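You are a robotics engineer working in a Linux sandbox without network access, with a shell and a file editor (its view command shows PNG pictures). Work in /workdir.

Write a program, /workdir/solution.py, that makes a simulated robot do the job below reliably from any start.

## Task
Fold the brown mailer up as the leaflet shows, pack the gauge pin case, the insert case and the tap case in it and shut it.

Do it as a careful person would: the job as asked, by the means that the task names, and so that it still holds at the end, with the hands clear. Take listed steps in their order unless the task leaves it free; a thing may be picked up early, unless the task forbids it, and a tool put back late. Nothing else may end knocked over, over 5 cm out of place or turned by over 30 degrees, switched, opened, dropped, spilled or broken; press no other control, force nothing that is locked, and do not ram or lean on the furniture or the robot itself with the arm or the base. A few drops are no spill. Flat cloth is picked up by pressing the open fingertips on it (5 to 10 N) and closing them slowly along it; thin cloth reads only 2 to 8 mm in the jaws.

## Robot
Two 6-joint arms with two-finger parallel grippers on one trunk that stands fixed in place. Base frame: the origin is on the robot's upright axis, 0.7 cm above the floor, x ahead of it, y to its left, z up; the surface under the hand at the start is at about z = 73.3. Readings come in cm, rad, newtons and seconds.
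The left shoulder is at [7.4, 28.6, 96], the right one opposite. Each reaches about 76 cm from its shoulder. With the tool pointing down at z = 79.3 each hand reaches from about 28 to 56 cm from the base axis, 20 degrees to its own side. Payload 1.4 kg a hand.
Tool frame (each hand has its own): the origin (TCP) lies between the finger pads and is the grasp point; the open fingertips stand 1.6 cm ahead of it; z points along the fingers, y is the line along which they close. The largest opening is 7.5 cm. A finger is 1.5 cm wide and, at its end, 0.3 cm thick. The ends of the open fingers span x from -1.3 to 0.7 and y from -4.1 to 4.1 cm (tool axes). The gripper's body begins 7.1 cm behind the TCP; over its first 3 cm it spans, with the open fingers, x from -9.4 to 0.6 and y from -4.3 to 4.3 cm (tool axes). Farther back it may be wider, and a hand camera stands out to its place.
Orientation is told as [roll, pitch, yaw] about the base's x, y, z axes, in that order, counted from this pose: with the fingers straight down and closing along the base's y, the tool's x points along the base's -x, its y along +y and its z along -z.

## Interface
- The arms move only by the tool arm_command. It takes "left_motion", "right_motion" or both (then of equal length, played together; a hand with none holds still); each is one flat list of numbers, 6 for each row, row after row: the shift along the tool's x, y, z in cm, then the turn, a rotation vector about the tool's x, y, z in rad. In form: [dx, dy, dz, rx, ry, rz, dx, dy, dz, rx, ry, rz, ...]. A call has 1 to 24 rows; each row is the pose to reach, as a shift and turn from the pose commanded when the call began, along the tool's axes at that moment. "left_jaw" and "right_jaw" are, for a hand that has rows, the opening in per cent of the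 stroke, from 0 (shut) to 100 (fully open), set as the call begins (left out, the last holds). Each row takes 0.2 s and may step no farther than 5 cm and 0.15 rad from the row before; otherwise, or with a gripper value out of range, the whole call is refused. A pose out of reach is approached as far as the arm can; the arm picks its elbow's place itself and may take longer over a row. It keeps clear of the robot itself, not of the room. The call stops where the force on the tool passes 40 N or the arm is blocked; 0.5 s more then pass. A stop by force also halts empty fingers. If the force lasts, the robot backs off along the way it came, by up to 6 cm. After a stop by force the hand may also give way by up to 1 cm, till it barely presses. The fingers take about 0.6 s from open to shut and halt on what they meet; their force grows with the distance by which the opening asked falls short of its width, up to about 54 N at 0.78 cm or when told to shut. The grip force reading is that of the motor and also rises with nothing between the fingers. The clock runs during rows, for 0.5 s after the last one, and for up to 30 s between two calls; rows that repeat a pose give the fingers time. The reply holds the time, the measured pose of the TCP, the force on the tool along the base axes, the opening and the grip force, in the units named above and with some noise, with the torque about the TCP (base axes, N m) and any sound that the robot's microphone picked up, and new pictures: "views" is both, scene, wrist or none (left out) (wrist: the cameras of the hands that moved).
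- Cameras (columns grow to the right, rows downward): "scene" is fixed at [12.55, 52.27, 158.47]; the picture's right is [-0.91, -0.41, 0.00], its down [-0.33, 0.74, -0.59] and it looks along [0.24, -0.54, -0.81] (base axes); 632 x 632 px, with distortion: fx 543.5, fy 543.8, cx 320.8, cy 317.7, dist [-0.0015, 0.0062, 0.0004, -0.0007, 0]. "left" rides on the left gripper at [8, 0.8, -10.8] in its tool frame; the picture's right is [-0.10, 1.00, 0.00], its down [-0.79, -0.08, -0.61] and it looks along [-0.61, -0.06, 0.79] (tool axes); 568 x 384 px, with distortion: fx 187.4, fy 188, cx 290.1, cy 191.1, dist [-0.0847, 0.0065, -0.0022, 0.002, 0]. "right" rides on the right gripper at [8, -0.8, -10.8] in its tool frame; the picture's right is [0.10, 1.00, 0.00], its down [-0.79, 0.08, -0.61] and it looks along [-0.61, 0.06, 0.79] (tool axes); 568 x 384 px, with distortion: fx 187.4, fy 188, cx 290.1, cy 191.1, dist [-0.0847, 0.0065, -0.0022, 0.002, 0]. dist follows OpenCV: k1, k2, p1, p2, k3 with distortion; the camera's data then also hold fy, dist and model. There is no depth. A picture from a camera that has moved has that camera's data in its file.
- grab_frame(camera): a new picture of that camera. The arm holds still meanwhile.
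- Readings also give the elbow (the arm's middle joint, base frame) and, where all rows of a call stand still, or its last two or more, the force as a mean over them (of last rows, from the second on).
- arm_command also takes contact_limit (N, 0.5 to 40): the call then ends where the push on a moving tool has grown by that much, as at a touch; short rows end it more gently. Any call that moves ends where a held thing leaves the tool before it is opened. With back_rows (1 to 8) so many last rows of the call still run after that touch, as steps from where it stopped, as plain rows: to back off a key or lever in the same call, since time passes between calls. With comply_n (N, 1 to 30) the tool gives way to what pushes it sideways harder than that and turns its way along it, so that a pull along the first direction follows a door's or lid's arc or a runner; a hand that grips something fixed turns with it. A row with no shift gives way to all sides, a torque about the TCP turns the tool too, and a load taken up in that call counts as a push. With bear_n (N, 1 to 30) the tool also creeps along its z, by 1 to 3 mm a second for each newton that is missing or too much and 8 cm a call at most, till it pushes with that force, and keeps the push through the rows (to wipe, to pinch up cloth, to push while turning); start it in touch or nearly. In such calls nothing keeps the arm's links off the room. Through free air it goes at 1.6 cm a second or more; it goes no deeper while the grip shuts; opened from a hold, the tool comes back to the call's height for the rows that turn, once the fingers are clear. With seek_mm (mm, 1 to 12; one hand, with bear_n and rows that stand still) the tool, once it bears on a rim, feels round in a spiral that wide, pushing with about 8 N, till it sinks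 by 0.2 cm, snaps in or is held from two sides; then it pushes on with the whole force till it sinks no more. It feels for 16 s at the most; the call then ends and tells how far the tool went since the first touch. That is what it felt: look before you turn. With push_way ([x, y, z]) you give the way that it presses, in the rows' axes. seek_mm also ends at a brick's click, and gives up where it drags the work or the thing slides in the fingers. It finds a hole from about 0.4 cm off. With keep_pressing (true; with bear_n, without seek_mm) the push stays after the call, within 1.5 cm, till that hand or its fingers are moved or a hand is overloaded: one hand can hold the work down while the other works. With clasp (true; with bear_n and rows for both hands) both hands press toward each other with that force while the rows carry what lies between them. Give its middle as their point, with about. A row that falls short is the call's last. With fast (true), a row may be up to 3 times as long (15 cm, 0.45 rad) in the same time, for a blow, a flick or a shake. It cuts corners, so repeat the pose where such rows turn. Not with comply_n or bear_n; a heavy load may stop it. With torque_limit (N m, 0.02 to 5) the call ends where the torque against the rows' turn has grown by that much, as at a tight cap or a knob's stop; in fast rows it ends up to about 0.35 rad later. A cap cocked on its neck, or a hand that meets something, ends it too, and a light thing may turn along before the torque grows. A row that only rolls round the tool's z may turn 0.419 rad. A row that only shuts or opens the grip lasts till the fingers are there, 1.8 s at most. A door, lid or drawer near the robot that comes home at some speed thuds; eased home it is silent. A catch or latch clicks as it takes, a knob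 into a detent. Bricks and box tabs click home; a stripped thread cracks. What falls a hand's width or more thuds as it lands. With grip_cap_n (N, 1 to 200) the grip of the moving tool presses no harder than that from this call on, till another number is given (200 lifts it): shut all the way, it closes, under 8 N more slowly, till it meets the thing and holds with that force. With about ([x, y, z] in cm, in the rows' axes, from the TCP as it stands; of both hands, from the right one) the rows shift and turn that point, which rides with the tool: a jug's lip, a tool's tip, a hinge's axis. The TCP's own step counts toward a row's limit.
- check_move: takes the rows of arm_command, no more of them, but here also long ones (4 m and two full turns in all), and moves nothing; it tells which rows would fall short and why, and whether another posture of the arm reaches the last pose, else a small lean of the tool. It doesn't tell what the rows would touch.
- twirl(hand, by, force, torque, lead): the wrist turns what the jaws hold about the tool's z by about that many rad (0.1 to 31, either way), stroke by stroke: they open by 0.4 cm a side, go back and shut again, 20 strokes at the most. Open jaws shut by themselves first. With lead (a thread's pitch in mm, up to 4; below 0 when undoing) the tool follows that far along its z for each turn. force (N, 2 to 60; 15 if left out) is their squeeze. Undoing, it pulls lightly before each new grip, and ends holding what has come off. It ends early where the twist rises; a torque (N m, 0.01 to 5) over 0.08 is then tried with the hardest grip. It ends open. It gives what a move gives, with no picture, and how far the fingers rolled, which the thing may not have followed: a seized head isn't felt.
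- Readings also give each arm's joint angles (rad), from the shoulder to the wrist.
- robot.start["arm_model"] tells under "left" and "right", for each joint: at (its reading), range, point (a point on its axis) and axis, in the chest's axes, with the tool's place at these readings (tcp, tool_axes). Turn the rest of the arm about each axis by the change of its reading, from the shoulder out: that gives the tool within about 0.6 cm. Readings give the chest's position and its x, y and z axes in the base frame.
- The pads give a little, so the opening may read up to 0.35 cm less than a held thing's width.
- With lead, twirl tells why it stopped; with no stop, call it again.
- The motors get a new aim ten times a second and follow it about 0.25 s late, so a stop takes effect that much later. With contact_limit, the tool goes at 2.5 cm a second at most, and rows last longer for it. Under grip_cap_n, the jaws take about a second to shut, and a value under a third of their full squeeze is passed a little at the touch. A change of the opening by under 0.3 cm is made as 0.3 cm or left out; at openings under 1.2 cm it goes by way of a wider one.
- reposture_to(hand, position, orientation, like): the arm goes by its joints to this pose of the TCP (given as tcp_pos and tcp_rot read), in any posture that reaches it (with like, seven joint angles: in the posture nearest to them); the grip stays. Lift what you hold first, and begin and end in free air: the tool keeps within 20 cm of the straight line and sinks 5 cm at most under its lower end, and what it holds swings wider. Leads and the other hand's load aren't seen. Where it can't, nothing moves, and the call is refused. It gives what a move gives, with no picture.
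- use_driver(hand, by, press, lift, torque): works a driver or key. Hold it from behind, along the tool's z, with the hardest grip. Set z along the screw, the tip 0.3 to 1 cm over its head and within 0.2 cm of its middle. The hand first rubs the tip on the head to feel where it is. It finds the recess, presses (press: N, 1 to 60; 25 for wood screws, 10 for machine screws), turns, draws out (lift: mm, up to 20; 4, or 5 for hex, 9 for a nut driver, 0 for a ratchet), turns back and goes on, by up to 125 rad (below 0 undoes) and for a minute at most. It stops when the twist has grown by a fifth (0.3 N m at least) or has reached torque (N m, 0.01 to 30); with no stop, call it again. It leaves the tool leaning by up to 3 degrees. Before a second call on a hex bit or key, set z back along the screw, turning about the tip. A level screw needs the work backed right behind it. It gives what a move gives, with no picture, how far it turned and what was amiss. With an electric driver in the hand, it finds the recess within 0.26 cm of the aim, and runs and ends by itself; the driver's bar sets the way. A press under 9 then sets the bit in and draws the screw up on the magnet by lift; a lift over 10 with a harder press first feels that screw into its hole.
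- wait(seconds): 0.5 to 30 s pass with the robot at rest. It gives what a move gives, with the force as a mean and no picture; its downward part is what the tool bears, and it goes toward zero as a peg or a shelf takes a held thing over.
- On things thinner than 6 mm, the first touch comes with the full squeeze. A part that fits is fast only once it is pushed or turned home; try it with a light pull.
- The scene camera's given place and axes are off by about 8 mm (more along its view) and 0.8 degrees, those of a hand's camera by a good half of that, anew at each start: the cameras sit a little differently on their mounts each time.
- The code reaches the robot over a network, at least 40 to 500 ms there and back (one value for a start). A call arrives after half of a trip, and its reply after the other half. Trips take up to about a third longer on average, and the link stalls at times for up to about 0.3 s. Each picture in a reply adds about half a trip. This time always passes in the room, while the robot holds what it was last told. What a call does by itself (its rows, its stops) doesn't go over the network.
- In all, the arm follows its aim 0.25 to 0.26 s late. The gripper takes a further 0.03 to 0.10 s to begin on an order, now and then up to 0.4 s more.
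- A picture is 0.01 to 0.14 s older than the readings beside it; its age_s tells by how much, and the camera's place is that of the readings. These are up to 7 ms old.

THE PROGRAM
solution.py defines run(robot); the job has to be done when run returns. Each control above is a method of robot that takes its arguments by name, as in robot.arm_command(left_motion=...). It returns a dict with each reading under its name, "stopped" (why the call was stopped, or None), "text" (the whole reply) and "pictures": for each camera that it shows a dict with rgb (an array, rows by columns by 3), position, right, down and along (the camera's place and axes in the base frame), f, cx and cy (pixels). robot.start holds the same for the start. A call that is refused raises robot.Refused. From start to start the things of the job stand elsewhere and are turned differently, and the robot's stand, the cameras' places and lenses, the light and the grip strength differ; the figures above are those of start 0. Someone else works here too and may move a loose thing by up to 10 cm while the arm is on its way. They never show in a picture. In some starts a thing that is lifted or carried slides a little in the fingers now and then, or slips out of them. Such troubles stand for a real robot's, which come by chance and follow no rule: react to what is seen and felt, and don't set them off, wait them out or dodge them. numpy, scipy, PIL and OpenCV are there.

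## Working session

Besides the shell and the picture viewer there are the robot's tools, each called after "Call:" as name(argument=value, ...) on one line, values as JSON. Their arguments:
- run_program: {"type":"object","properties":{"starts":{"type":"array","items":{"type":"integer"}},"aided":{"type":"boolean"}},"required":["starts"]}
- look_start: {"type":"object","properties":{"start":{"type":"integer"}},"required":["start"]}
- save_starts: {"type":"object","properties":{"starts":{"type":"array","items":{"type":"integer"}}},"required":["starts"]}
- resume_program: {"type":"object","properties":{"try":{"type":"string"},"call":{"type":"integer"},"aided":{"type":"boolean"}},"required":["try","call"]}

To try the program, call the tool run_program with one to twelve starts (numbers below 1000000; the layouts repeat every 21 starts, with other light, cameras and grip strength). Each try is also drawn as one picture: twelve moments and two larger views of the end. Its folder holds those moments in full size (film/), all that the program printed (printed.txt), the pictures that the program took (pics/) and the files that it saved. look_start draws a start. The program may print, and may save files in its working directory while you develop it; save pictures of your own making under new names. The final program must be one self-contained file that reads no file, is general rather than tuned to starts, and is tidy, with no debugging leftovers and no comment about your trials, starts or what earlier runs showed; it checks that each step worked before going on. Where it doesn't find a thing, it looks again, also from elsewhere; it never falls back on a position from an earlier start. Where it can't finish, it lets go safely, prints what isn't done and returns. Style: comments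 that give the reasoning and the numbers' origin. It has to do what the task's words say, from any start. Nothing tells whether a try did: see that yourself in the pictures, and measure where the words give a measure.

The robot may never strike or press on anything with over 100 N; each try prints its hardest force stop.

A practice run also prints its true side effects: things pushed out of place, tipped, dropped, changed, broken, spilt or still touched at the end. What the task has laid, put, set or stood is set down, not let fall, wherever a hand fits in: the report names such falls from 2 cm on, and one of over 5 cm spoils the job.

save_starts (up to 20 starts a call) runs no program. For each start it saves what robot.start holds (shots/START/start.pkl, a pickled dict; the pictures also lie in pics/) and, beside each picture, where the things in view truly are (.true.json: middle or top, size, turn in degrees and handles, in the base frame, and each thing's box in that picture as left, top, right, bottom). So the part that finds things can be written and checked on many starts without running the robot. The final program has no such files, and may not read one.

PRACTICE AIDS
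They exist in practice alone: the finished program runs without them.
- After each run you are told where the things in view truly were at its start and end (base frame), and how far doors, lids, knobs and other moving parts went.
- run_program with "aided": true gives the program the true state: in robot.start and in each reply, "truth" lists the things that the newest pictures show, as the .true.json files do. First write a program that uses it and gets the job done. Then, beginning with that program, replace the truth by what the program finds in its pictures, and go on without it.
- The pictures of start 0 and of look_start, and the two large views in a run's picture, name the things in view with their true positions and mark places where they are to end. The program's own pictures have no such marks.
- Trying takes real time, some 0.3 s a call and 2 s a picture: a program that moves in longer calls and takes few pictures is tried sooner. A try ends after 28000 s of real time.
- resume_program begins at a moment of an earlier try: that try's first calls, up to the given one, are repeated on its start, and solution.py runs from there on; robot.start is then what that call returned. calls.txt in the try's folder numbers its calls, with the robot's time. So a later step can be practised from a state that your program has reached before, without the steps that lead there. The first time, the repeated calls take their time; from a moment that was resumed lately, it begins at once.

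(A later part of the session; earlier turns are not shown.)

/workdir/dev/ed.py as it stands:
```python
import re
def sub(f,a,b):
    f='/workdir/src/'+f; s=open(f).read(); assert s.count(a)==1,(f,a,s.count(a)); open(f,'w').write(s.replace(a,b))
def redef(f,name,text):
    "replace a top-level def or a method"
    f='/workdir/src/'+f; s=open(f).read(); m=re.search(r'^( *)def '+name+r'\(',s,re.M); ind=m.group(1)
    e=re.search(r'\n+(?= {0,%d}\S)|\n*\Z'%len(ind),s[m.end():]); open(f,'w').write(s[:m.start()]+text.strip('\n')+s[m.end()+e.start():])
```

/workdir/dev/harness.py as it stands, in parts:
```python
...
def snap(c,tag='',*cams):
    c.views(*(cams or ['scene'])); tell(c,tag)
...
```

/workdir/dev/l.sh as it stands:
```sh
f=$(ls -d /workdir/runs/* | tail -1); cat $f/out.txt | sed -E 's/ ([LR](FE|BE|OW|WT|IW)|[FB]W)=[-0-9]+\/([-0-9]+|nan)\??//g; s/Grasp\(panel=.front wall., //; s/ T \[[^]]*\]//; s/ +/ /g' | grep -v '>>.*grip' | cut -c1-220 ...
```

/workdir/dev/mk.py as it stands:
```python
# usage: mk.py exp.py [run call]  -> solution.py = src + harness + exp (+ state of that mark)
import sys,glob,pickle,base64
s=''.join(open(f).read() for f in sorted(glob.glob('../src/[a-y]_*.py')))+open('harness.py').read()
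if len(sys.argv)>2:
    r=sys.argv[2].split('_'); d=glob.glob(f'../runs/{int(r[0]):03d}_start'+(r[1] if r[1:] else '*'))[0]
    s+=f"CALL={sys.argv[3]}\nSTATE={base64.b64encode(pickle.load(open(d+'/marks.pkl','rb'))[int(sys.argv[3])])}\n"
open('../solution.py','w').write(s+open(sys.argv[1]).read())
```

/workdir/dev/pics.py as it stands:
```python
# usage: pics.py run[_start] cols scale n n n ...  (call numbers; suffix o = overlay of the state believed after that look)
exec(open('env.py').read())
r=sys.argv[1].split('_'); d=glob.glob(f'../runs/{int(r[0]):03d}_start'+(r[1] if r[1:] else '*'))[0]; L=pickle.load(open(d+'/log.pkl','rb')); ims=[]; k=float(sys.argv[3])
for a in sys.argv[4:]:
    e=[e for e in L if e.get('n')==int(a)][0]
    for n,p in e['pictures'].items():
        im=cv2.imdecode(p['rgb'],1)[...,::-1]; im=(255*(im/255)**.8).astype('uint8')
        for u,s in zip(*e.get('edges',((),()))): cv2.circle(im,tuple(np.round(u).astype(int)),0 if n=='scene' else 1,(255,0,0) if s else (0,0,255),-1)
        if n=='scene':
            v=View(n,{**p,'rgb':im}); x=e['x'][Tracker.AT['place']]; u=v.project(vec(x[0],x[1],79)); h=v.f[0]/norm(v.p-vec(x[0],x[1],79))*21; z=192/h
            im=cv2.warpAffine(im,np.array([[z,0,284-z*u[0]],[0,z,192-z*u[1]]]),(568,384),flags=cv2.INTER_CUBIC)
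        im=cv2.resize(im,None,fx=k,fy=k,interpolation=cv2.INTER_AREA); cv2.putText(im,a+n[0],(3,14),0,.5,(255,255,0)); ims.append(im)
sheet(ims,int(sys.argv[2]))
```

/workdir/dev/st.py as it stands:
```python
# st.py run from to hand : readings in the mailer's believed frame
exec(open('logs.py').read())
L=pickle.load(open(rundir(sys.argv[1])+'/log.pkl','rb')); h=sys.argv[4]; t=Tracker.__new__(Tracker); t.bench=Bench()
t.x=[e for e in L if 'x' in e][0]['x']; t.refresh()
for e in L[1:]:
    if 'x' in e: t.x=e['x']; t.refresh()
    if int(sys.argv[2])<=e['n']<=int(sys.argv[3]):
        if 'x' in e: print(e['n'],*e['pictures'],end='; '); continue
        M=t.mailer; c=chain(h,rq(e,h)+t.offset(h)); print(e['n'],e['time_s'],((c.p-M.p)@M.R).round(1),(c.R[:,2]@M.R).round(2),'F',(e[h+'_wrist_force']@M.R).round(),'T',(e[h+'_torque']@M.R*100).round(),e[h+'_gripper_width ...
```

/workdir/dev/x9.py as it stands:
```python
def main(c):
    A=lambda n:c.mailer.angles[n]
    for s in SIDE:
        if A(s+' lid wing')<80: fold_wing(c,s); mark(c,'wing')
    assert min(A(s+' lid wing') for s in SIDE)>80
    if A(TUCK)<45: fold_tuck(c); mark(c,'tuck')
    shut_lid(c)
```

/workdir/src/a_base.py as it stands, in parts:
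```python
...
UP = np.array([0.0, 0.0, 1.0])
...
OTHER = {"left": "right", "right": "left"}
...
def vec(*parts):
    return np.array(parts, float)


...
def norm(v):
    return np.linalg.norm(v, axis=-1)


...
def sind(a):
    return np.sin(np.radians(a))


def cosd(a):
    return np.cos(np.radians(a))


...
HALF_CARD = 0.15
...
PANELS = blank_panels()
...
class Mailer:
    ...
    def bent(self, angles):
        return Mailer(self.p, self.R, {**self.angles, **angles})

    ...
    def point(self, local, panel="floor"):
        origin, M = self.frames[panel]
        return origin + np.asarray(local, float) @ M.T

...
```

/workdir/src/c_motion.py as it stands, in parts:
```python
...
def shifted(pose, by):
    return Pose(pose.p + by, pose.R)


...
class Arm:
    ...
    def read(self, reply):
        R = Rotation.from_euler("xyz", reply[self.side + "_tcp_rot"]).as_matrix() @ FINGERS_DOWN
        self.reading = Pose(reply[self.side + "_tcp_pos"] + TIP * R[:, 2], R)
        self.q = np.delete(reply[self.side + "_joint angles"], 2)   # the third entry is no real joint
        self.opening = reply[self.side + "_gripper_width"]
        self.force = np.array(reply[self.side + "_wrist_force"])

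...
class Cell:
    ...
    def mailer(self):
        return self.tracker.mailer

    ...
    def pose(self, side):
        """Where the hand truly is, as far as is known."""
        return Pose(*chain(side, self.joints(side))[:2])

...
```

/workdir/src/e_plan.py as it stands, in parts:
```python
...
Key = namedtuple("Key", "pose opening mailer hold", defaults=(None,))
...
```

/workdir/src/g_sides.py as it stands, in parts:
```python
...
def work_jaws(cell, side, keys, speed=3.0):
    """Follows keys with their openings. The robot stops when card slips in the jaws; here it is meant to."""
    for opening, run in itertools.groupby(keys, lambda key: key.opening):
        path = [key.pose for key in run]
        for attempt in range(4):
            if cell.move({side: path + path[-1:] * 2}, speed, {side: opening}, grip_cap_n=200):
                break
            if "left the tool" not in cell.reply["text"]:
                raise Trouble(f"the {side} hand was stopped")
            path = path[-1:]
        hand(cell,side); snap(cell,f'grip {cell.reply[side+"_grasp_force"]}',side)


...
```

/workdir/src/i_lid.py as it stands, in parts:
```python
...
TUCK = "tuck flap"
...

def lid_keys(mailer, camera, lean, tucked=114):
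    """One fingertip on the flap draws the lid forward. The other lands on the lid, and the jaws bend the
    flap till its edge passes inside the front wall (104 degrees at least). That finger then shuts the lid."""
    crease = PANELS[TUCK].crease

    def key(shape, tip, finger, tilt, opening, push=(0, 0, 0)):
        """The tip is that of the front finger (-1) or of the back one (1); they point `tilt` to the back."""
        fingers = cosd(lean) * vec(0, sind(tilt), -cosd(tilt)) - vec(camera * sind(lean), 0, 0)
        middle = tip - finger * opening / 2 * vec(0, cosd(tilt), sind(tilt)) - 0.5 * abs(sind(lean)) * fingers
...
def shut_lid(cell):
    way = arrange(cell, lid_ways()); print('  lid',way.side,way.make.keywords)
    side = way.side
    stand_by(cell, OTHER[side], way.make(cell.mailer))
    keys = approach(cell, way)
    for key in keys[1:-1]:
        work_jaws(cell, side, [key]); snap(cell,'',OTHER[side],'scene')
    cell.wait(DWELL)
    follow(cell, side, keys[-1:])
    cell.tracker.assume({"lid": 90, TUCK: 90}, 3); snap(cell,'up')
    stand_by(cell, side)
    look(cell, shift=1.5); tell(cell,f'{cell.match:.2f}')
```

```bash
cd /workdir/dev; sh l.sh
```

```text
 carry left {'slant': 75, 'along': -4, 'camera': -1} [ 38. 4. -100.01] goal [ 38. 4. -100.01]
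 705 l carried at [ -2.1 -17.8 3.7] err [-0.2 0.6 0.3] [ 1. 1. -1.] F [-1. 6. -3.] w 0.25
 >> 711 carried 0.77 [38.4 3.5 74. ] -101 | 38.9 3.2 74.2 -102.0 0 RLW=-0/-4?
 wing left {'side': 'left', 'lean': 42}
 726 l top at [-5.1 4. 12. ] err [ 0.2 -0.3 -0.1] [-1. -0. -1.] F [-3. -4. 11.] w 0.21
 >> 729 top [38.4 3.5 74.1] -101 | 38.8 3.1 74.2 -101.0 0 TF=0/-13 RLW=-0/-4 LLW=0/158
 >> 736 0.83 [38.5 3.4 74.1] -100 | 39.0 3.2 74.2 -101.0 0 RLW=-0/-4 LLW=93/93
== MARK 736 wing t 1102.4 cpu 2
 carry left {'slant': 75, 'along': -4, 'camera': -1} [ 40. -12. -90.01] goal [ 40. -12. -90.01]
 749 l carried at [11.9 -1.8 3.6] err [-0.1 -0. 0.2] [-0. -0. -0.] F [-7. -6. 1.] w 0.25
 >> 755 carried 0.80 [ 40.3 -11.9 74.1] -90 | 40.7 -12.1 74.2 -90.0 0 RLW=-0/-4? LLW=92/93
 wing right {'side': 'right', 'lean': 42}
 771 r top at [ 5.1 3.8 11.5] err [-0.2 -0.7 -0.6] [-2. 1. 1.] F [ 3. -3. 12.] w 0.21
 >> 774 top [ 40.3 -11.9 74.1] -89 | 40.3 -11.8 74.2 -93.0 0 TF=1/-14 RLW=-0/156 LLW=92/93
 >> 781 0.76 [ 40.5 -11.4 74.1] -93 | 40.8 -11.7 74.2 -94.0 0 RLW=89/90 LLW=93/93
== MARK 781 wing t 1175.9 cpu 4
 tuck {'side': 'right', 'sway': 38, 'slant': 48, 'held': along=-5.0, slant=45, camera=-1)}
 809 r top at [ 4.6 9.6 15.2] err [ 0.1 -0.1 0.6] [1. 1. 0.] F [ 2. -1. 5.] w 0.21
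 >> 812 top [ 40.6 -11.7 74.1] -93 | 41.1 -11.9 74.3 -93.0 1 LID=-0/-28 TF=-1/110 RLW=88/89 LLW=93/93
 >> 822 0.84 [ 40.9 -11.6 74.1] -93 | 41.2 -12.0 74.2 -94.0 0 LID=-3/-4 TF=58/58 RLW=88/89 LLW=93/93
== MARK 822 tuck t 1236.4 cpu 5
 lid right {'lean': -20, 'camera': -1}
 838 r at [-0.1 6.8 18.1] err [-0.1 -0. -0.1] [0. 0. 0.] F [-0. 6. 3.] w 5.9
 >> 841 [ 40.8 -11.6 74.1] -93 | 41.2 -12.0 74.2 -94.0 0 LID=-3/-3 TF=58/63 RLW=88/89 LLW=93/93
 842 r at [-0.1 3.7 17.5] err [-0.2 0.5 0.6] [ 1. 1. -0.] F [-0. 8. 1.] w 5.61
 >> 845 [ 40.8 -11.6 74.1] -93 | 41.2 -12.0 74.2 -94.0 0 LID=-3/6 TF=58/67 RLW=88/89 LLW=93/93
 846 r at [-0.2 0.9 15.5] err [-0.3 0.6 0.9] [ 2. 1. -0.] F [-0. 6. 1.] w 5.61
 >> 849 [ 40.8 -11.6 74.1] -93 | 41.2 -12.0 74.2 -94.0 0 LID=-3/16 TF=58/82 RLW=88/89 LLW=93/93
 850 r at [-0.3 -0.7 13.3] err [-0.4 1.1 1.6] [ 3. 2. -0.] F [2. 5. 4.] w 5.23
 >> 853 [ 40.8 -11.6 74.1] -93 | 41.2 -12.0 74.2 -94.0 0 LID=-3/24 TF=58/94 RLW=88/89 LLW=93/93
 854 r at [-0.4 -1.3 12.5] err [-0.4 0.4 1.3] [1. 2. 0.] F [1. 4. 3.] w 4.54
 >> 857 [ 40.8 -11.6 74.1] -93 | 41.0 -11.9 74.2 -94.0 0 LID=-3/32 TF=58/101 RLW=88/89? LLW=93/93
 858 r at [-0.4 -1.1 12. ] err [-0.4 0.3 1.3] [1. 2. 0.] F [-0. 3. 3.] w 3.65
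 >> 861 [ 40.8 -11.6 74.1] -93 | 41.0 -11.9 74.2 -93.0 0 LID=-3/34 TF=58/116 RLW=88/89? LLW=93/93
 862 r at [-0.4 -2. 10.7] err [-0.4 0.3 1.4] [2. 2. 0.] F [1. 1. 3.] w 3.7
 >> 865 [ 40.8 -11.6 74.1] -93 | 41.0 -11.9 74.2 -93.0 0 LID=-3/44 TF=58/118 RLW=88/89? LLW=93/93
 866 r at [-0.4 -2.5 8.4] err [-0.5 0.2 0.7] [1. 2. 0.] F [ 1. -0. 5.] w 3.7
 >> 869 [ 40.8 -11.6 74.1] -93 | 41.3 -11.9 74.2 -94.0 0 LID=-3/60 TF=58/120 RLW=88/89? LLW=93/93
 870 r at [-0.7 -0.4 10.6] err [-0.8 3.6 2.6] [ 8. 3. -1.] F [ 1. -3. 7.] w 5.61
 >> 873 [ 40.8 -11.6 74.1] -93 | 41.1 -11.7 74.2 -95.0 0 LID=-3/25 TF=58/82 RLW=88/89? LLW=93/93
 874 r at [-0.9 -0.1 10.4] err [-0.9 4.4 2.8] [10. 3. -0.] F [ 2. -4. 9.] w 5.92
 >> 877 [ 40.8 -11.6 74.1] -93 | 40.9 -11.6 74.2 -95.0 0 LID=-3/21 TF=58/85 RLW=88/89? LLW=93/93
 878 r at [-0.7 1.4 9.2] err [-0.8 6.1 2.9] [15. 2. -1.] F [ 2. 1. 16.] w 5.98
 >> 881 [ 40.8 -11.6 74.1] -93 | 41.3 -11.6 76.0 -95.0 19 LID=-3/47 TF=58/85 RLW=88/89? LLW=93/93
 >> 884 up [ 40.8 -11.6 74.1] -93 | 38.2 -11.7 74.2 -95.0 0 LID=90/15 TF=90/86 RLW=88/89? LLW=93/93
 >> 889 0.57 [ 36.3 -11.8 74.1] -73 | 36.7 -12.1 74.2 -73.0 0 LID=86/23 TF=86/56 RLW=88/89 LLW=93/93
== MARK 889 end t 1313.9 cpu 8
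```

```bash
cd /workdir/dev; python3 pics.py 46_3 3 1 859 863 867 871 865 869 873 868 872; python3 st.py 46_3 862 874 right
```

```text
862 1278.4 [-0.4 -2.  10.7] [-0.38  0.42 -0.83] F [1. 1. 3.] T [-13.  -5.   7.] 3.7 [ 0.31  0.1   2.48 -0.02  1.36  1.94]
863 right; 864 left; 865 scene; 866 1280.6 [-0.4 -2.5  8.4] [-0.37  0.56 -0.74] F [ 1. -0.  5.] T [-14.  -1.  -3.] 3.7 [ 0.36  0.17  2.68 -0.45  1.45  1.94]
867 right; 868 left; 869 scene; 870 1284.1 [-0.7 -0.4 10.6] [-0.39  0.3  -0.87] F [ 1. -3.  7.] T [ 45. -12. -15.] 5.61 [0.27 0.21 2.29 0.2  1.29 1.95]
871 right; 872 left; 873 scene; 874 1286.3 [-0.9 -0.1 10.4] [-0.39  0.17 -0.91] F [ 2. -4.  9.] T [ 64. -36. -19.] 5.92 [0.25 0.3  2.14 0.39 1.24 1.93]
```

View /workdir/tmp/a.png

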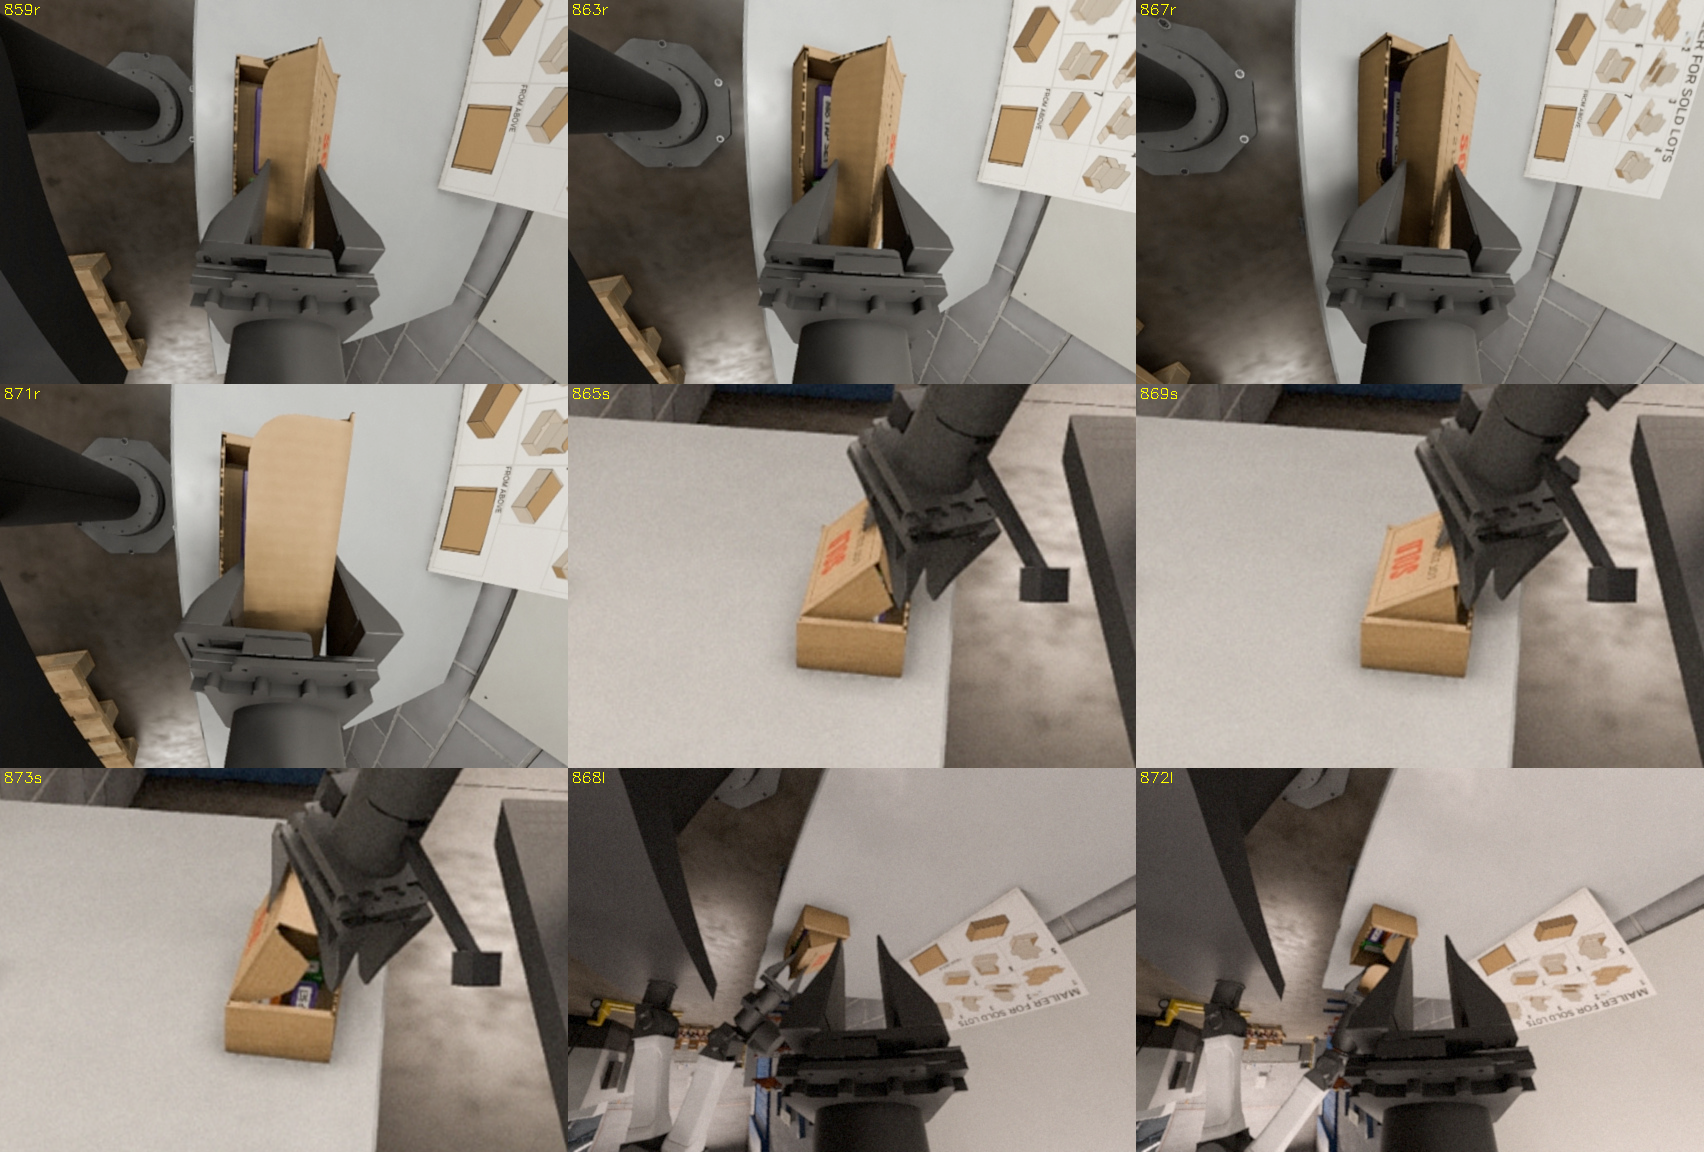

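```bash
cd /workdir/dev; python3 - <<'E'
exec(open('ed.py').read())
redef('i_lid.py','lid_keys','''def lid_keys(mailer, camera, lean, tucked=113):
    """One fingertip on the flap draws the lid forward. The other lands on the lid, and the jaws bend the
    flap till its edge passes inside the front wall (104 degrees at least). That finger then shuts the lid."""
    crease, start = PANELS[TUCK].crease, (mailer.angles["lid"], mailer.angles[TUCK])

    def key(shape, tip, finger, tilt, opening, press=0.0, inward=0.0):
        """The tip is that of the front finger (-1) or of the back one (1); they point `tilt` to the back."""
        lid = shape.angles["lid"]
        press += np.interp(lid - start[0], (0, 30), (0, 2.8))   # what the lid's crease takes
        push = inward * vec(0, sind(lid), -cosd(lid)) - press * vec(0, cosd(lid), sind(lid))
        fingers = cosd(lean) * vec(0, sind(tilt), -cosd(tilt)) - vec(camera * sind(lean), 0, 0)
        middle = tip - finger * opening / 2 * vec(0, cosd(tilt), sind(tilt)) - 0.5 * abs(sind(lean)) * fingers
        return Key(mailer.pose(middle, fingers, (camera, 0, 0), push), opening, shape)

    def touches(lid, tuck):
        shape = mailer.bent({"lid": lid, TUCK: tuck})
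        points = [shape.point((0, crease + along, -HALF_CARD), panel) for along, panel in ((3.3, TUCK), (-3.3, "lid"))]
        return shape, *((points - mailer.p) @ mailer.R)

    def astride(lid, tuck, lift=0.0, inward=0.0):
        shape, front, back = touches(lid, tuck)
        return key(shape, front + lift * UP, -1, max(lid + tuck / 2 - 90, -5), norm(back - front), 0, inward)

    def on_lid(lid, tilt, opening, press=0.0):
        shape, _, back = touches(lid, 180 - lid)
        return key(shape, back, 1, tilt, opening, press)

    keys = [astride(*start, 3)] + [astride(*angles) for angles in np.linspace(start, (44, 82), 4)]
    keys += [astride(46, 98, inward=0.5)] + [astride(lid, tucked, inward=0.8) for lid in (47, 61, 75)]
    keys += [on_lid(79, 25, 4.2, 1), on_lid(83, 10, 4.9, 1), on_lid(86, 0, 5.8, 2), on_lid(90, 0, 5.8, 6)]
    return keys + [keys[-1]._replace(pose=shifted(keys[-1].pose, 4 * UP))]
''')
sub('i_lid.py','''    for key in keys[1:-1]:
        work_jaws(cell, side, [key]); snap(cell,'',OTHER[side],'scene')
''','''    work_jaws(cell, side, keys[1:-1])
''')
sub('g_sides.py','lambda key: key.opening):','lambda key: round(key.opening, 2)):')
E
python3 mk.py x9.py 46_3 822; sed -i 's/ | grep -v .>>.\*grip.//' l.sh; cat l.sh
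```

```text
f=$(ls -d /workdir/runs/* | tail -1); cat $f/out.txt | sed -E 's/ ([LR](FE|BE|OW|WT|IW)|[FB]W)=[-0-9]+\/([-0-9]+|nan)\??//g; s/Grasp\(panel=.front wall., //; s/ T \[[^]]*\]//; s/ +/ /g' | cut -c1-220 | tail -${1:-70}
```

Call:
resume_program(try="046_start3", call=822, aided=true)

```text
start 3: the program ran to its end; ended at 1312 s after 42 calls; force stops 0; side effects: none; picture: runs/047_start3/film.png
truly, at the start (base frame, cm): brown mailer middle [42.0, 0.8, 74.2], turned -110.0 degrees; gauge pin case middle [44.8, -24.6, 74.9], turned -126.0 degrees; brown mailer inside top [42.4, 0.6, 74.4], turned -110.0 degrees; insert case middle [55.7, 45.8, 74.9], turned -39.0 degrees; tap case middle [61.0, -29.6, 74.9], turned -155.0 degrees; brown mailer front wall middle [34.2, 3.6, 74.2], turned to 0.0 degrees (shut 90.0, open 0.0); brown mailer left front ear middle [38.4, 14.7, 74.2], turned to -0.0 degrees (shut 90.0, open 0.0); brown mailer right front ear middle [30.3, -7.6, 74.2], turned to -0.0 degrees (shut 90.0, open 0.0); brown mailer left outer wall middle [46.4, 12.8, 74.2], turned to -0.0 degrees (shut 90.0, open 0.0); brown mailer left wall top middle [47.5, 15.8, 74.2], turned to 0.0 degrees (shut 90.0, open 0.0); brown mailer right outer wall middle [37.7, -11.2, 74.2], turned to -0.0 degrees (shut 90.0, open 0.0); brown mailer left inner wall middle [48.6, 18.8, 74.2], turned to 0.0 degrees (shut 90.0, open 0.0); brown mailer right wall top middle [36.6, -14.3, 74.2], turned to 0.0 degrees (shut 90.0, open 0.0); brown mailer back wall middle [49.8, -2.1, 74.2], turned to -0.0 degrees (shut 90.0, open 0.0); brown mailer right inner wall middle [35.5, -17.2, 74.2], turned to 0.0 degrees (shut 90.0, open 0.0); brown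 mailer left back ear middle [53.7, 9.1, 74.2], turned to 0.0 degrees (shut 90.0, open 0.0)
truly, at the end (base frame, cm): brown mailer middle [41.9, -12.0, 74.2], turned -94.0 degrees; gauge pin case middle [41.6, -17.3, 75.2], turned 176.0 degrees; tap case middle [40.2, -8.9, 75.2], turned -94.0 degrees; brown mailer tuck flap middle [36.2, -11.6, 85.3], turned to 52.3 degrees (shut 90.0, open 0.0); brown mailer right lid wing middle [41.0, -20.7, 81.4], turned to 89.2 degrees (shut 90.0, open 0.0); brown mailer lid middle [42.8, -12.0, 83.1], turned to 53.4 degrees (shut 90.0, open 0.0); brown mailer right wall top middle [41.2, -21.5, 80.1], turned to 86.6 degrees (shut 90.0, open 0.0); brown mailer right outer wall middle [41.2, -21.8, 77.2], turned to 89.5 degrees (shut 90.0, open 0.0); brown mailer front wall middle [36.5, -11.6, 77.1], turned to 90.8 degrees (shut 90.0, open 0.0); brown mailer left lid wing middle [42.2, -3.4, 81.4], turned to 92.9 degrees (shut 90.0, open 0.0); brown mailer left wall top middle [42.5, -2.5, 80.1], turned to 81.5 degrees (shut 90.0, open 0.0); brown mailer left outer wall middle [42.5, -2.1, 77.2], turned to 89.6 degrees (shut 90.0, open 0.0)
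truly, parts that move: brown mailer front wall turns from 90 (shut) to 0 (open) degrees: 0 at the start, 0 to 91.3 on the way, 90.8 at the end; brown mailer left front ear turns from 90 (shut) to 0 (open) degrees: -0 at the start, -0 to -0 on the way, -0 at the end; brown mailer right front ear turns from 90 (shut) to 0 (open) degrees: -0 at the start, -0 to -0 on the way, -0 at the end; brown mailer left outer wall turns from 90 (shut) to 0 (open) degrees: -0 at the start, -0 to 89.6 on the way, 89.6 at the end; brown mailer left wall top turns from 90 (shut) to 0 (open) degrees: 0 at the start, 0 to 81.5 on the way, 81.5 at the end; brown mailer right outer wall turns from 90 (shut) to 0 (open) degrees: -0 at the start, -0 to 89.5 on the way, 89.5 at the end; brown mailer left inner wall turns from 90 (shut) to 0 (open) degrees: 0 at the start, 0 to 97.8 on the way, 97.7 at the end; brown mailer right wall top turns from 90 (shut) to 0 (open) degrees: 0 at the start, 0 to 86.6 on the way, 86.6 at the end
```

```bash
cd /workdir/dev; sh l.sh
```

```text
 lid right {'lean': -20, 'camera': -1}
 839 r at [ 0. 7. 18.5] err [-0.1 0.1 0.2] [1. 0. 0.] F [-0. 5. 2.] w 5.9
 >> 840 grip 0.1 [ 40.8 -11.6 74.1] -93 | 41.2 -12.0 74.2 -94.0 0 LID=-3/-4 TF=58/58 RLW=88/89 LLW=93/93
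 841 r at [ 0.1 2.9 17.2] err [-0. -0.3 0.2] [-0. 0. 0.] F [-1. 8. 2.] w 5.61
 >> 842 grip 0.1 [ 40.8 -11.6 74.1] -93 | 41.2 -12.0 74.2 -94.0 0 LID=-3/8 TF=58/69 RLW=88/89 LLW=93/93
 843 r at [ 0.1 -0.3 15.1] err [ 0.1 -0.6 0.4] [-0. 0. 1.] F [1. 6. 3.] w 5.63
 >> 844 grip 0.8 [ 40.8 -11.6 74.1] -93 | 41.2 -12.0 74.2 -94.0 0 LID=-3/17 TF=58/82 RLW=88/89 LLW=93/93
 845 r at [ 0.1 -2.1 12.3] err [ 0. -0.4 0.5] [-0. 0. 1.] F [2. 6. 2.] w 5.25
 >> 846 grip 0.9 [ 40.8 -11.6 74.1] -93 | 41.2 -12.0 74.2 -94.0 0 LID=-3/38 TF=58/80 RLW=88/89 LLW=93/93
 847 r at [ 0. -2.8 11.2] err [-0. -1.1 0.1] [-2. 0. 1.] F [-1. 5. 2.] w 4.56
 >> 848 grip 0.5 [ 40.8 -11.6 74.1] -93 | 41.1 -12.0 74.2 -94.0 0 LID=-3/47 TF=58/82 RLW=88/89 LLW=93/93
 849 r at [ 0. -4.4 5.9] err [-0. -1.5 -1. ] [-3. 0. 1.] F [ 2. -1. 7.] w 3.93
 >> 850 grip 2.3 [ 40.8 -11.6 74.1] -93 | 41.6 -12.0 74.2 -94.0 0 LID=-3/82 TF=58/76 RLW=88/89 LLW=93/93
 851 r at [ 0.1 -4.3 6.3] err [ 0. -0.8 -0.5] [-1. -0. 1.] F [-1. -4. 2.] w 4.24
 >> 852 grip 0.6 [ 40.8 -11.6 74.1] -93 | 41.8 -12.0 74.2 -94.0 0 LID=-3/82 TF=58/65 RLW=88/89 LLW=93/93
 853 r at [ 0.1 -4.6 6.3] err [ 0. -0.6 -0.4] [-1. -0. 0.] F [-0. -6. 4.] w 4.94
 >> 854 grip 0.5 [ 40.8 -11.6 74.1] -93 | 41.8 -12.0 74.2 -94.0 0 LID=-3/85 TF=58/61 RLW=88/89 LLW=93/93
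 855 r at [ 0.2 -4.6 6.3] err [ 0.2 -0.1 0. ] [ 0. -0. 1.] F [ 0. -3. 13.] w 5.82
 >> 856 grip 0.0 [ 40.8 -11.6 74.1] -93 | 41.8 -12.0 74.2 -94.0 0 LID=-3/86 TF=58/51 RLW=88/89 LLW=93/93
 >> 859 up [ 40.8 -11.6 74.1] -93 | 41.9 -12.0 74.2 -94.0 0 LID=90/57 TF=90/52 RLW=88/89 LLW=93/93
 >> 864 0.60 [ 41.4 -11.6 74.1] -94 | 41.9 -12.0 74.2 -94.0 0 LID=90/53 TF=90/52 RLW=88/89 LLW=93/93
== MARK 864 end t 1311.6 cpu 2
```

```bash
cd /workdir/dev; python3 - <<'E'
exec(open('ed.py').read())
sub('i_lid.py','''        press += np.interp(lid - start[0], (0, 30), (0, 2.8))   # what the lid's crease takes
''','')
sub('i_lid.py','def astride(lid, tuck, lift=0.0, inward=0.0):','def astride(lid, tuck, press=0.0, inward=0.0, lift=0.0):')
sub('i_lid.py','norm(back - front), 0, inward)','norm(back - front), press, inward)')
sub('i_lid.py','''    keys = [astride(*start, 3)] + [astride(*angles) for angles in np.linspace(start, (44, 82), 4)]
    keys += [astride(46, 98, inward=0.5)] + [astride(lid, tucked, inward=0.8) for lid in (47, 61, 75)]
    keys += [on_lid(79, 25, 4.2, 1), on_lid(83, 10, 4.9, 1), on_lid(86, 0, 5.8, 2), on_lid(90, 0, 5.8, 6)]
''','''    keys = [astride(*start, lift=3)] + [astride(*values) for values in np.linspace((*start, 0, 0), (30, 90, 2, 2), 4)]
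    keys += [astride(32, 102, 2, 3)] + [astride(33, tucked, 2, 3)] * 4 + [astride(55, tucked, 2, 1), astride(75, tucked, 3)]
    keys += [on_lid(79, 25, 4.2, 4), on_lid(83, 10, 4.9, 4), on_lid(86, 0, 5.8, 5), on_lid(90, 0, 5.8, 9)]
''')
sub('i_lid.py','((3.3, TUCK), (-3.3, "lid"))','((3.5, TUCK), (-3.5, "lid"))')
E
python3 mk.py x9.py 46_3 822
```

```text
(no output)
```

Call:
resume_program(try="046_start3", call=822, aided=true)

```text
start 3: the program ran to its end; ended at 1313 s after 43 calls; force stops 0; side effects: none; picture: runs/048_start3/film.png
truly, at the start (base frame, cm): brown mailer middle [42.0, 0.8, 74.2], turned -110.0 degrees; gauge pin case middle [44.8, -24.6, 74.9], turned -126.0 degrees; brown mailer inside top [42.4, 0.6, 74.4], turned -110.0 degrees; insert case middle [55.7, 45.8, 74.9], turned -39.0 degrees; tap case middle [61.0, -29.6, 74.9], turned -155.0 degrees; brown mailer front wall middle [34.2, 3.6, 74.2], turned to 0.0 degrees (shut 90.0, open 0.0); brown mailer left front ear middle [38.4, 14.7, 74.2], turned to -0.0 degrees (shut 90.0, open 0.0); brown mailer right front ear middle [30.3, -7.6, 74.2], turned to -0.0 degrees (shut 90.0, open 0.0); brown mailer left outer wall middle [46.4, 12.8, 74.2], turned to -0.0 degrees (shut 90.0, open 0.0); brown mailer left wall top middle [47.5, 15.8, 74.2], turned to 0.0 degrees (shut 90.0, open 0.0); brown mailer right outer wall middle [37.7, -11.2, 74.2], turned to -0.0 degrees (shut 90.0, open 0.0); brown mailer left inner wall middle [48.6, 18.8, 74.2], turned to 0.0 degrees (shut 90.0, open 0.0); brown mailer right wall top middle [36.6, -14.3, 74.2], turned to 0.0 degrees (shut 90.0, open 0.0); brown mailer back wall middle [49.8, -2.1, 74.2], turned to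 -0.0 degrees (shut 90.0, open 0.0); brown mailer right inner wall middle [35.5, -17.2, 74.2], turned to 0.0 degrees (shut 90.0, open 0.0); brown mailer left back ear middle [53.7, 9.1, 74.2], turned to 0.0 degrees (shut 90.0, open 0.0)
truly, at the end (base frame, cm): brown mailer right wall top middle [40.6, -21.4, 80.1], turned to 86.6 degrees (shut 90.0, open 0.0); brown mailer lid middle [41.3, -11.9, 79.8], turned to 91.4 degrees (shut 90.0, open 0.0); brown mailer right lid wing middle [40.8, -20.7, 77.7], turned to 89.2 degrees (shut 90.0, open 0.0); brown mailer right inner wall middle [40.6, -21.1, 77.2], turned to 92.7 degrees (shut 90.0, open 0.0); brown mailer right outer wall middle [40.6, -21.8, 77.2], turned to 89.5 degrees (shut 90.0, open 0.0); brown mailer front wall middle [35.9, -11.6, 77.1], turned to 89.3 degrees (shut 90.0, open 0.0); brown mailer back wall middle [46.6, -12.3, 77.1], turned to 91.1 degrees (shut 90.0, open 0.0); brown mailer left wall top middle [41.9, -2.4, 80.1], turned to 81.5 degrees (shut 90.0, open 0.0); brown mailer left inner wall middle [41.9, -2.8, 77.3], turned to 97.7 degrees (shut 90.0, open 0.0); brown mailer left outer wall middle [42.0, -2.1, 77.2], turned to 89.6 degrees (shut 90.0, open 0.0)
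truly, parts that move: brown mailer front wall turns from 90 (shut) to 0 (open) degrees: 0 at the start, 0 to 90.7 on the way, 89.3 at the end; brown mailer left front ear turns from 90 (shut) to 0 (open) degrees: -0 at the start, -0 to 89.5 on the way, 89.5 at the end; brown mailer right front ear turns from 90 (shut) to 0 (open) degrees: -0 at the start, -0 to -0 on the way, -0 at the end; brown mailer left outer wall turns from 90 (shut) to 0 (open) degrees: -0 at the start, -0 to 89.6 on the way, 89.6 at the end; brown mailer left wall top turns from 90 (shut) to 0 (open) degrees: 0 at the start, 0 to 81.5 on the way, 81.5 at the end; brown mailer right outer wall turns from 90 (shut) to 0 (open) degrees: -0 at the start, -0 to 89.5 on the way, 89.5 at the end; brown mailer left inner wall turns from 90 (shut) to 0 (open) degrees: 0 at the start, 0 to 97.7 on the way, 97.7 at the end; brown mailer right wall top turns from 90 (shut) to 0 (open) degrees: 0 at the start, 0 to 86.6 on the way, 86.6 at the end
```

```bash
cd /workdir/dev; sh l.sh | sed -E 's/ RLW.*//; s/\[ 40.8[^|]*//'
```

```text
 lid right {'lean': -20, 'camera': -1}
 838 r at [-0. 6.6 18.1] err [-0.1 -0.2 -0.2] [-0. 0. 0.] F [0. 4. 0.] w 6.3
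 >> 839 grip 0.0 | 41.2 -12.0 74.2 -94.0 0 LID=-3/-3 TF=58/64
 840 r at [ 0. 4. 17.4] err [-0. -0. 0.2] [ 0. 1. -0.] F [-1. 8. 2.] w 5.9
 >> 841 grip 0.0 | 41.2 -12.0 74.2 -94.0 0 LID=-3/6 TF=58/68
 842 r at [ 0.1 1.6 15.6] err [ 0. -0.1 0.1] [ 0. 0. -0.] F [-0. 7. 2.] w 5.61
 >> 843 grip 0.0 | 41.2 -12.0 74.2 -94.0 0 LID=-3/16 TF=58/80
 844 r at [ 0.3 -0. 13.7] err [0.2 0. 0.3] [ 0. 0. -0.] F [0. 6. 2.] w 5.23
 >> 845 grip 0.5 | 41.2 -12.0 74.2 -94.0 0 LID=-3/20 TF=58/95
 846 r at [ 0.3 -0.1 12.5] err [ 0.2 0.1 -0. ] [ 0. -0. -0.] F [2. 0. 6.] w 4.64
 >> 847 grip 2.0 | 41.2 -12.0 74.2 -94.0 0 LID=-3/24 TF=58/107
 !! 848 stopped in row 23 (right hand): the held thing left the tool; the commanded pose is now the measured one
 849 r at [-0.1 -3.6 6.9] err [-0.2 -0.8 0.1] [-2. 1. 1.] F [ 2. -2. 9.] w 4.07
 >> 850 grip 0.5 | 41.3 -11.9 74.2 -94.0 0 LID=-3/73 TF=58/103
 851 r at [ 0. -3.4 6.9] err [-0. -0.1 0.2] [-1. -0. 0.] F [-1. -4. 3.] w 4.07
 >> 852 grip 0.9 | 41.3 -11.9 74.2 -94.0 0 LID=-3/76 TF=58/101
 853 r at [ 0.1 -3.9 6.5] err [ 0.1 -0.1 -0.2] [-1. -0. -0.] F [-1. -5. 4.] w 4.89
 >> 854 grip 0.8 | 41.3 -11.9 74.2 -94.0 0 LID=-3/82 TF=58/97
 855 r at [ 0.6 -4.3 5.7] err [ 0.5 0.1 -0.6] [-0. -2. -0.] F [-1. -2. 8.] w 5.78
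 >> 856 grip 0.0 | 41.3 -11.9 74.2 -94.0 0 LID=-3/91 TF=58/88
 >> 859 up | 41.3 -11.9 74.2 -94.0 0 LID=90/91 TF=90/88
 >> 865 0.75 | 41.3 -11.9 74.2 -94.0 0 LID=93/91 TF=90/88
== MARK 865 end t 1312.3 cpu 2
```

View /workdir/runs/048_start3/film.png

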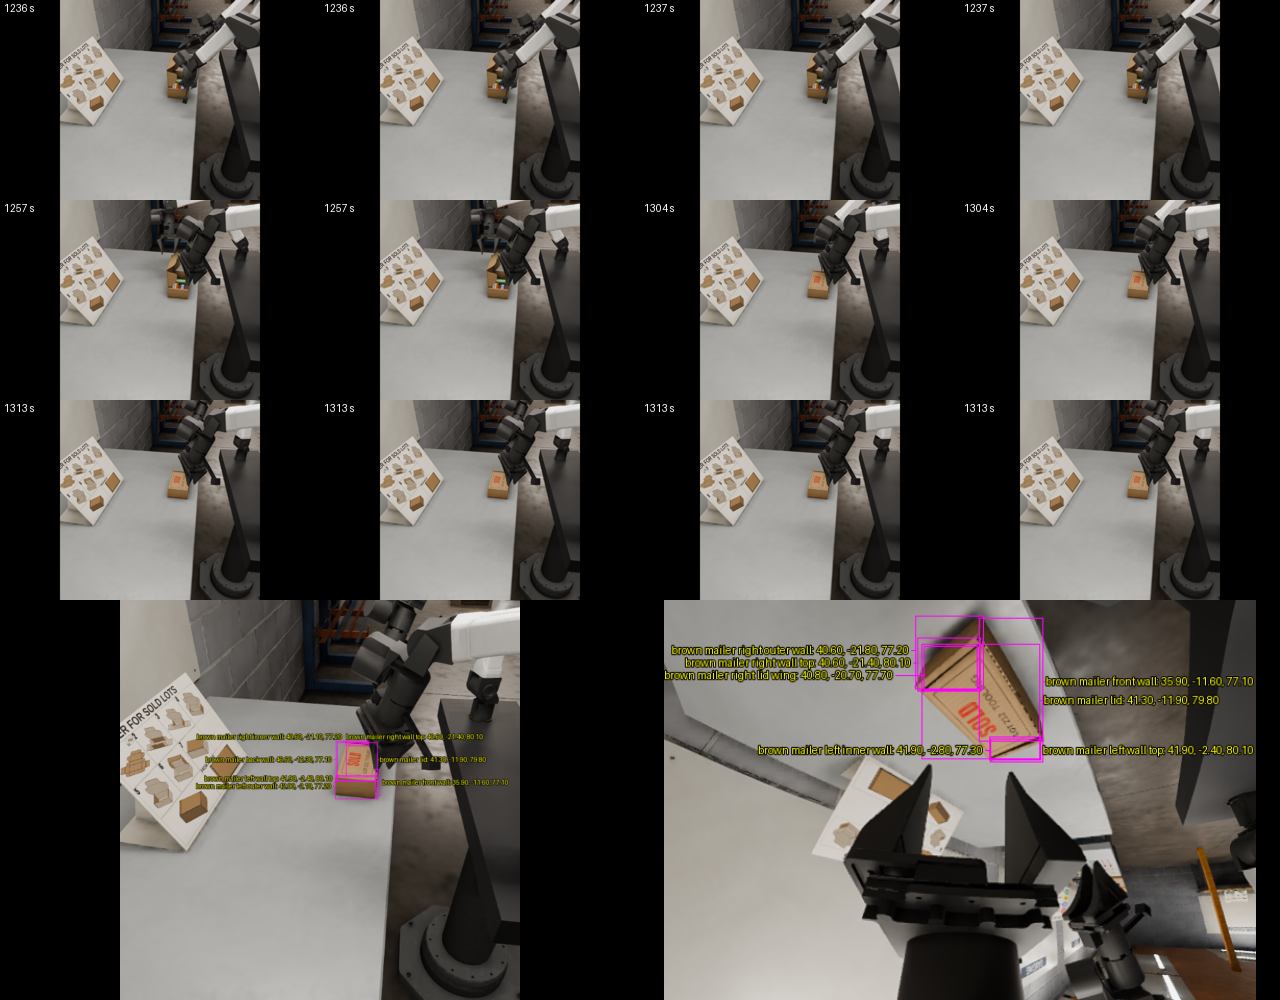

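```bash
cd /workdir; mkdir -p bak; cp -r src bak/src048
```

```text
(no output)
```

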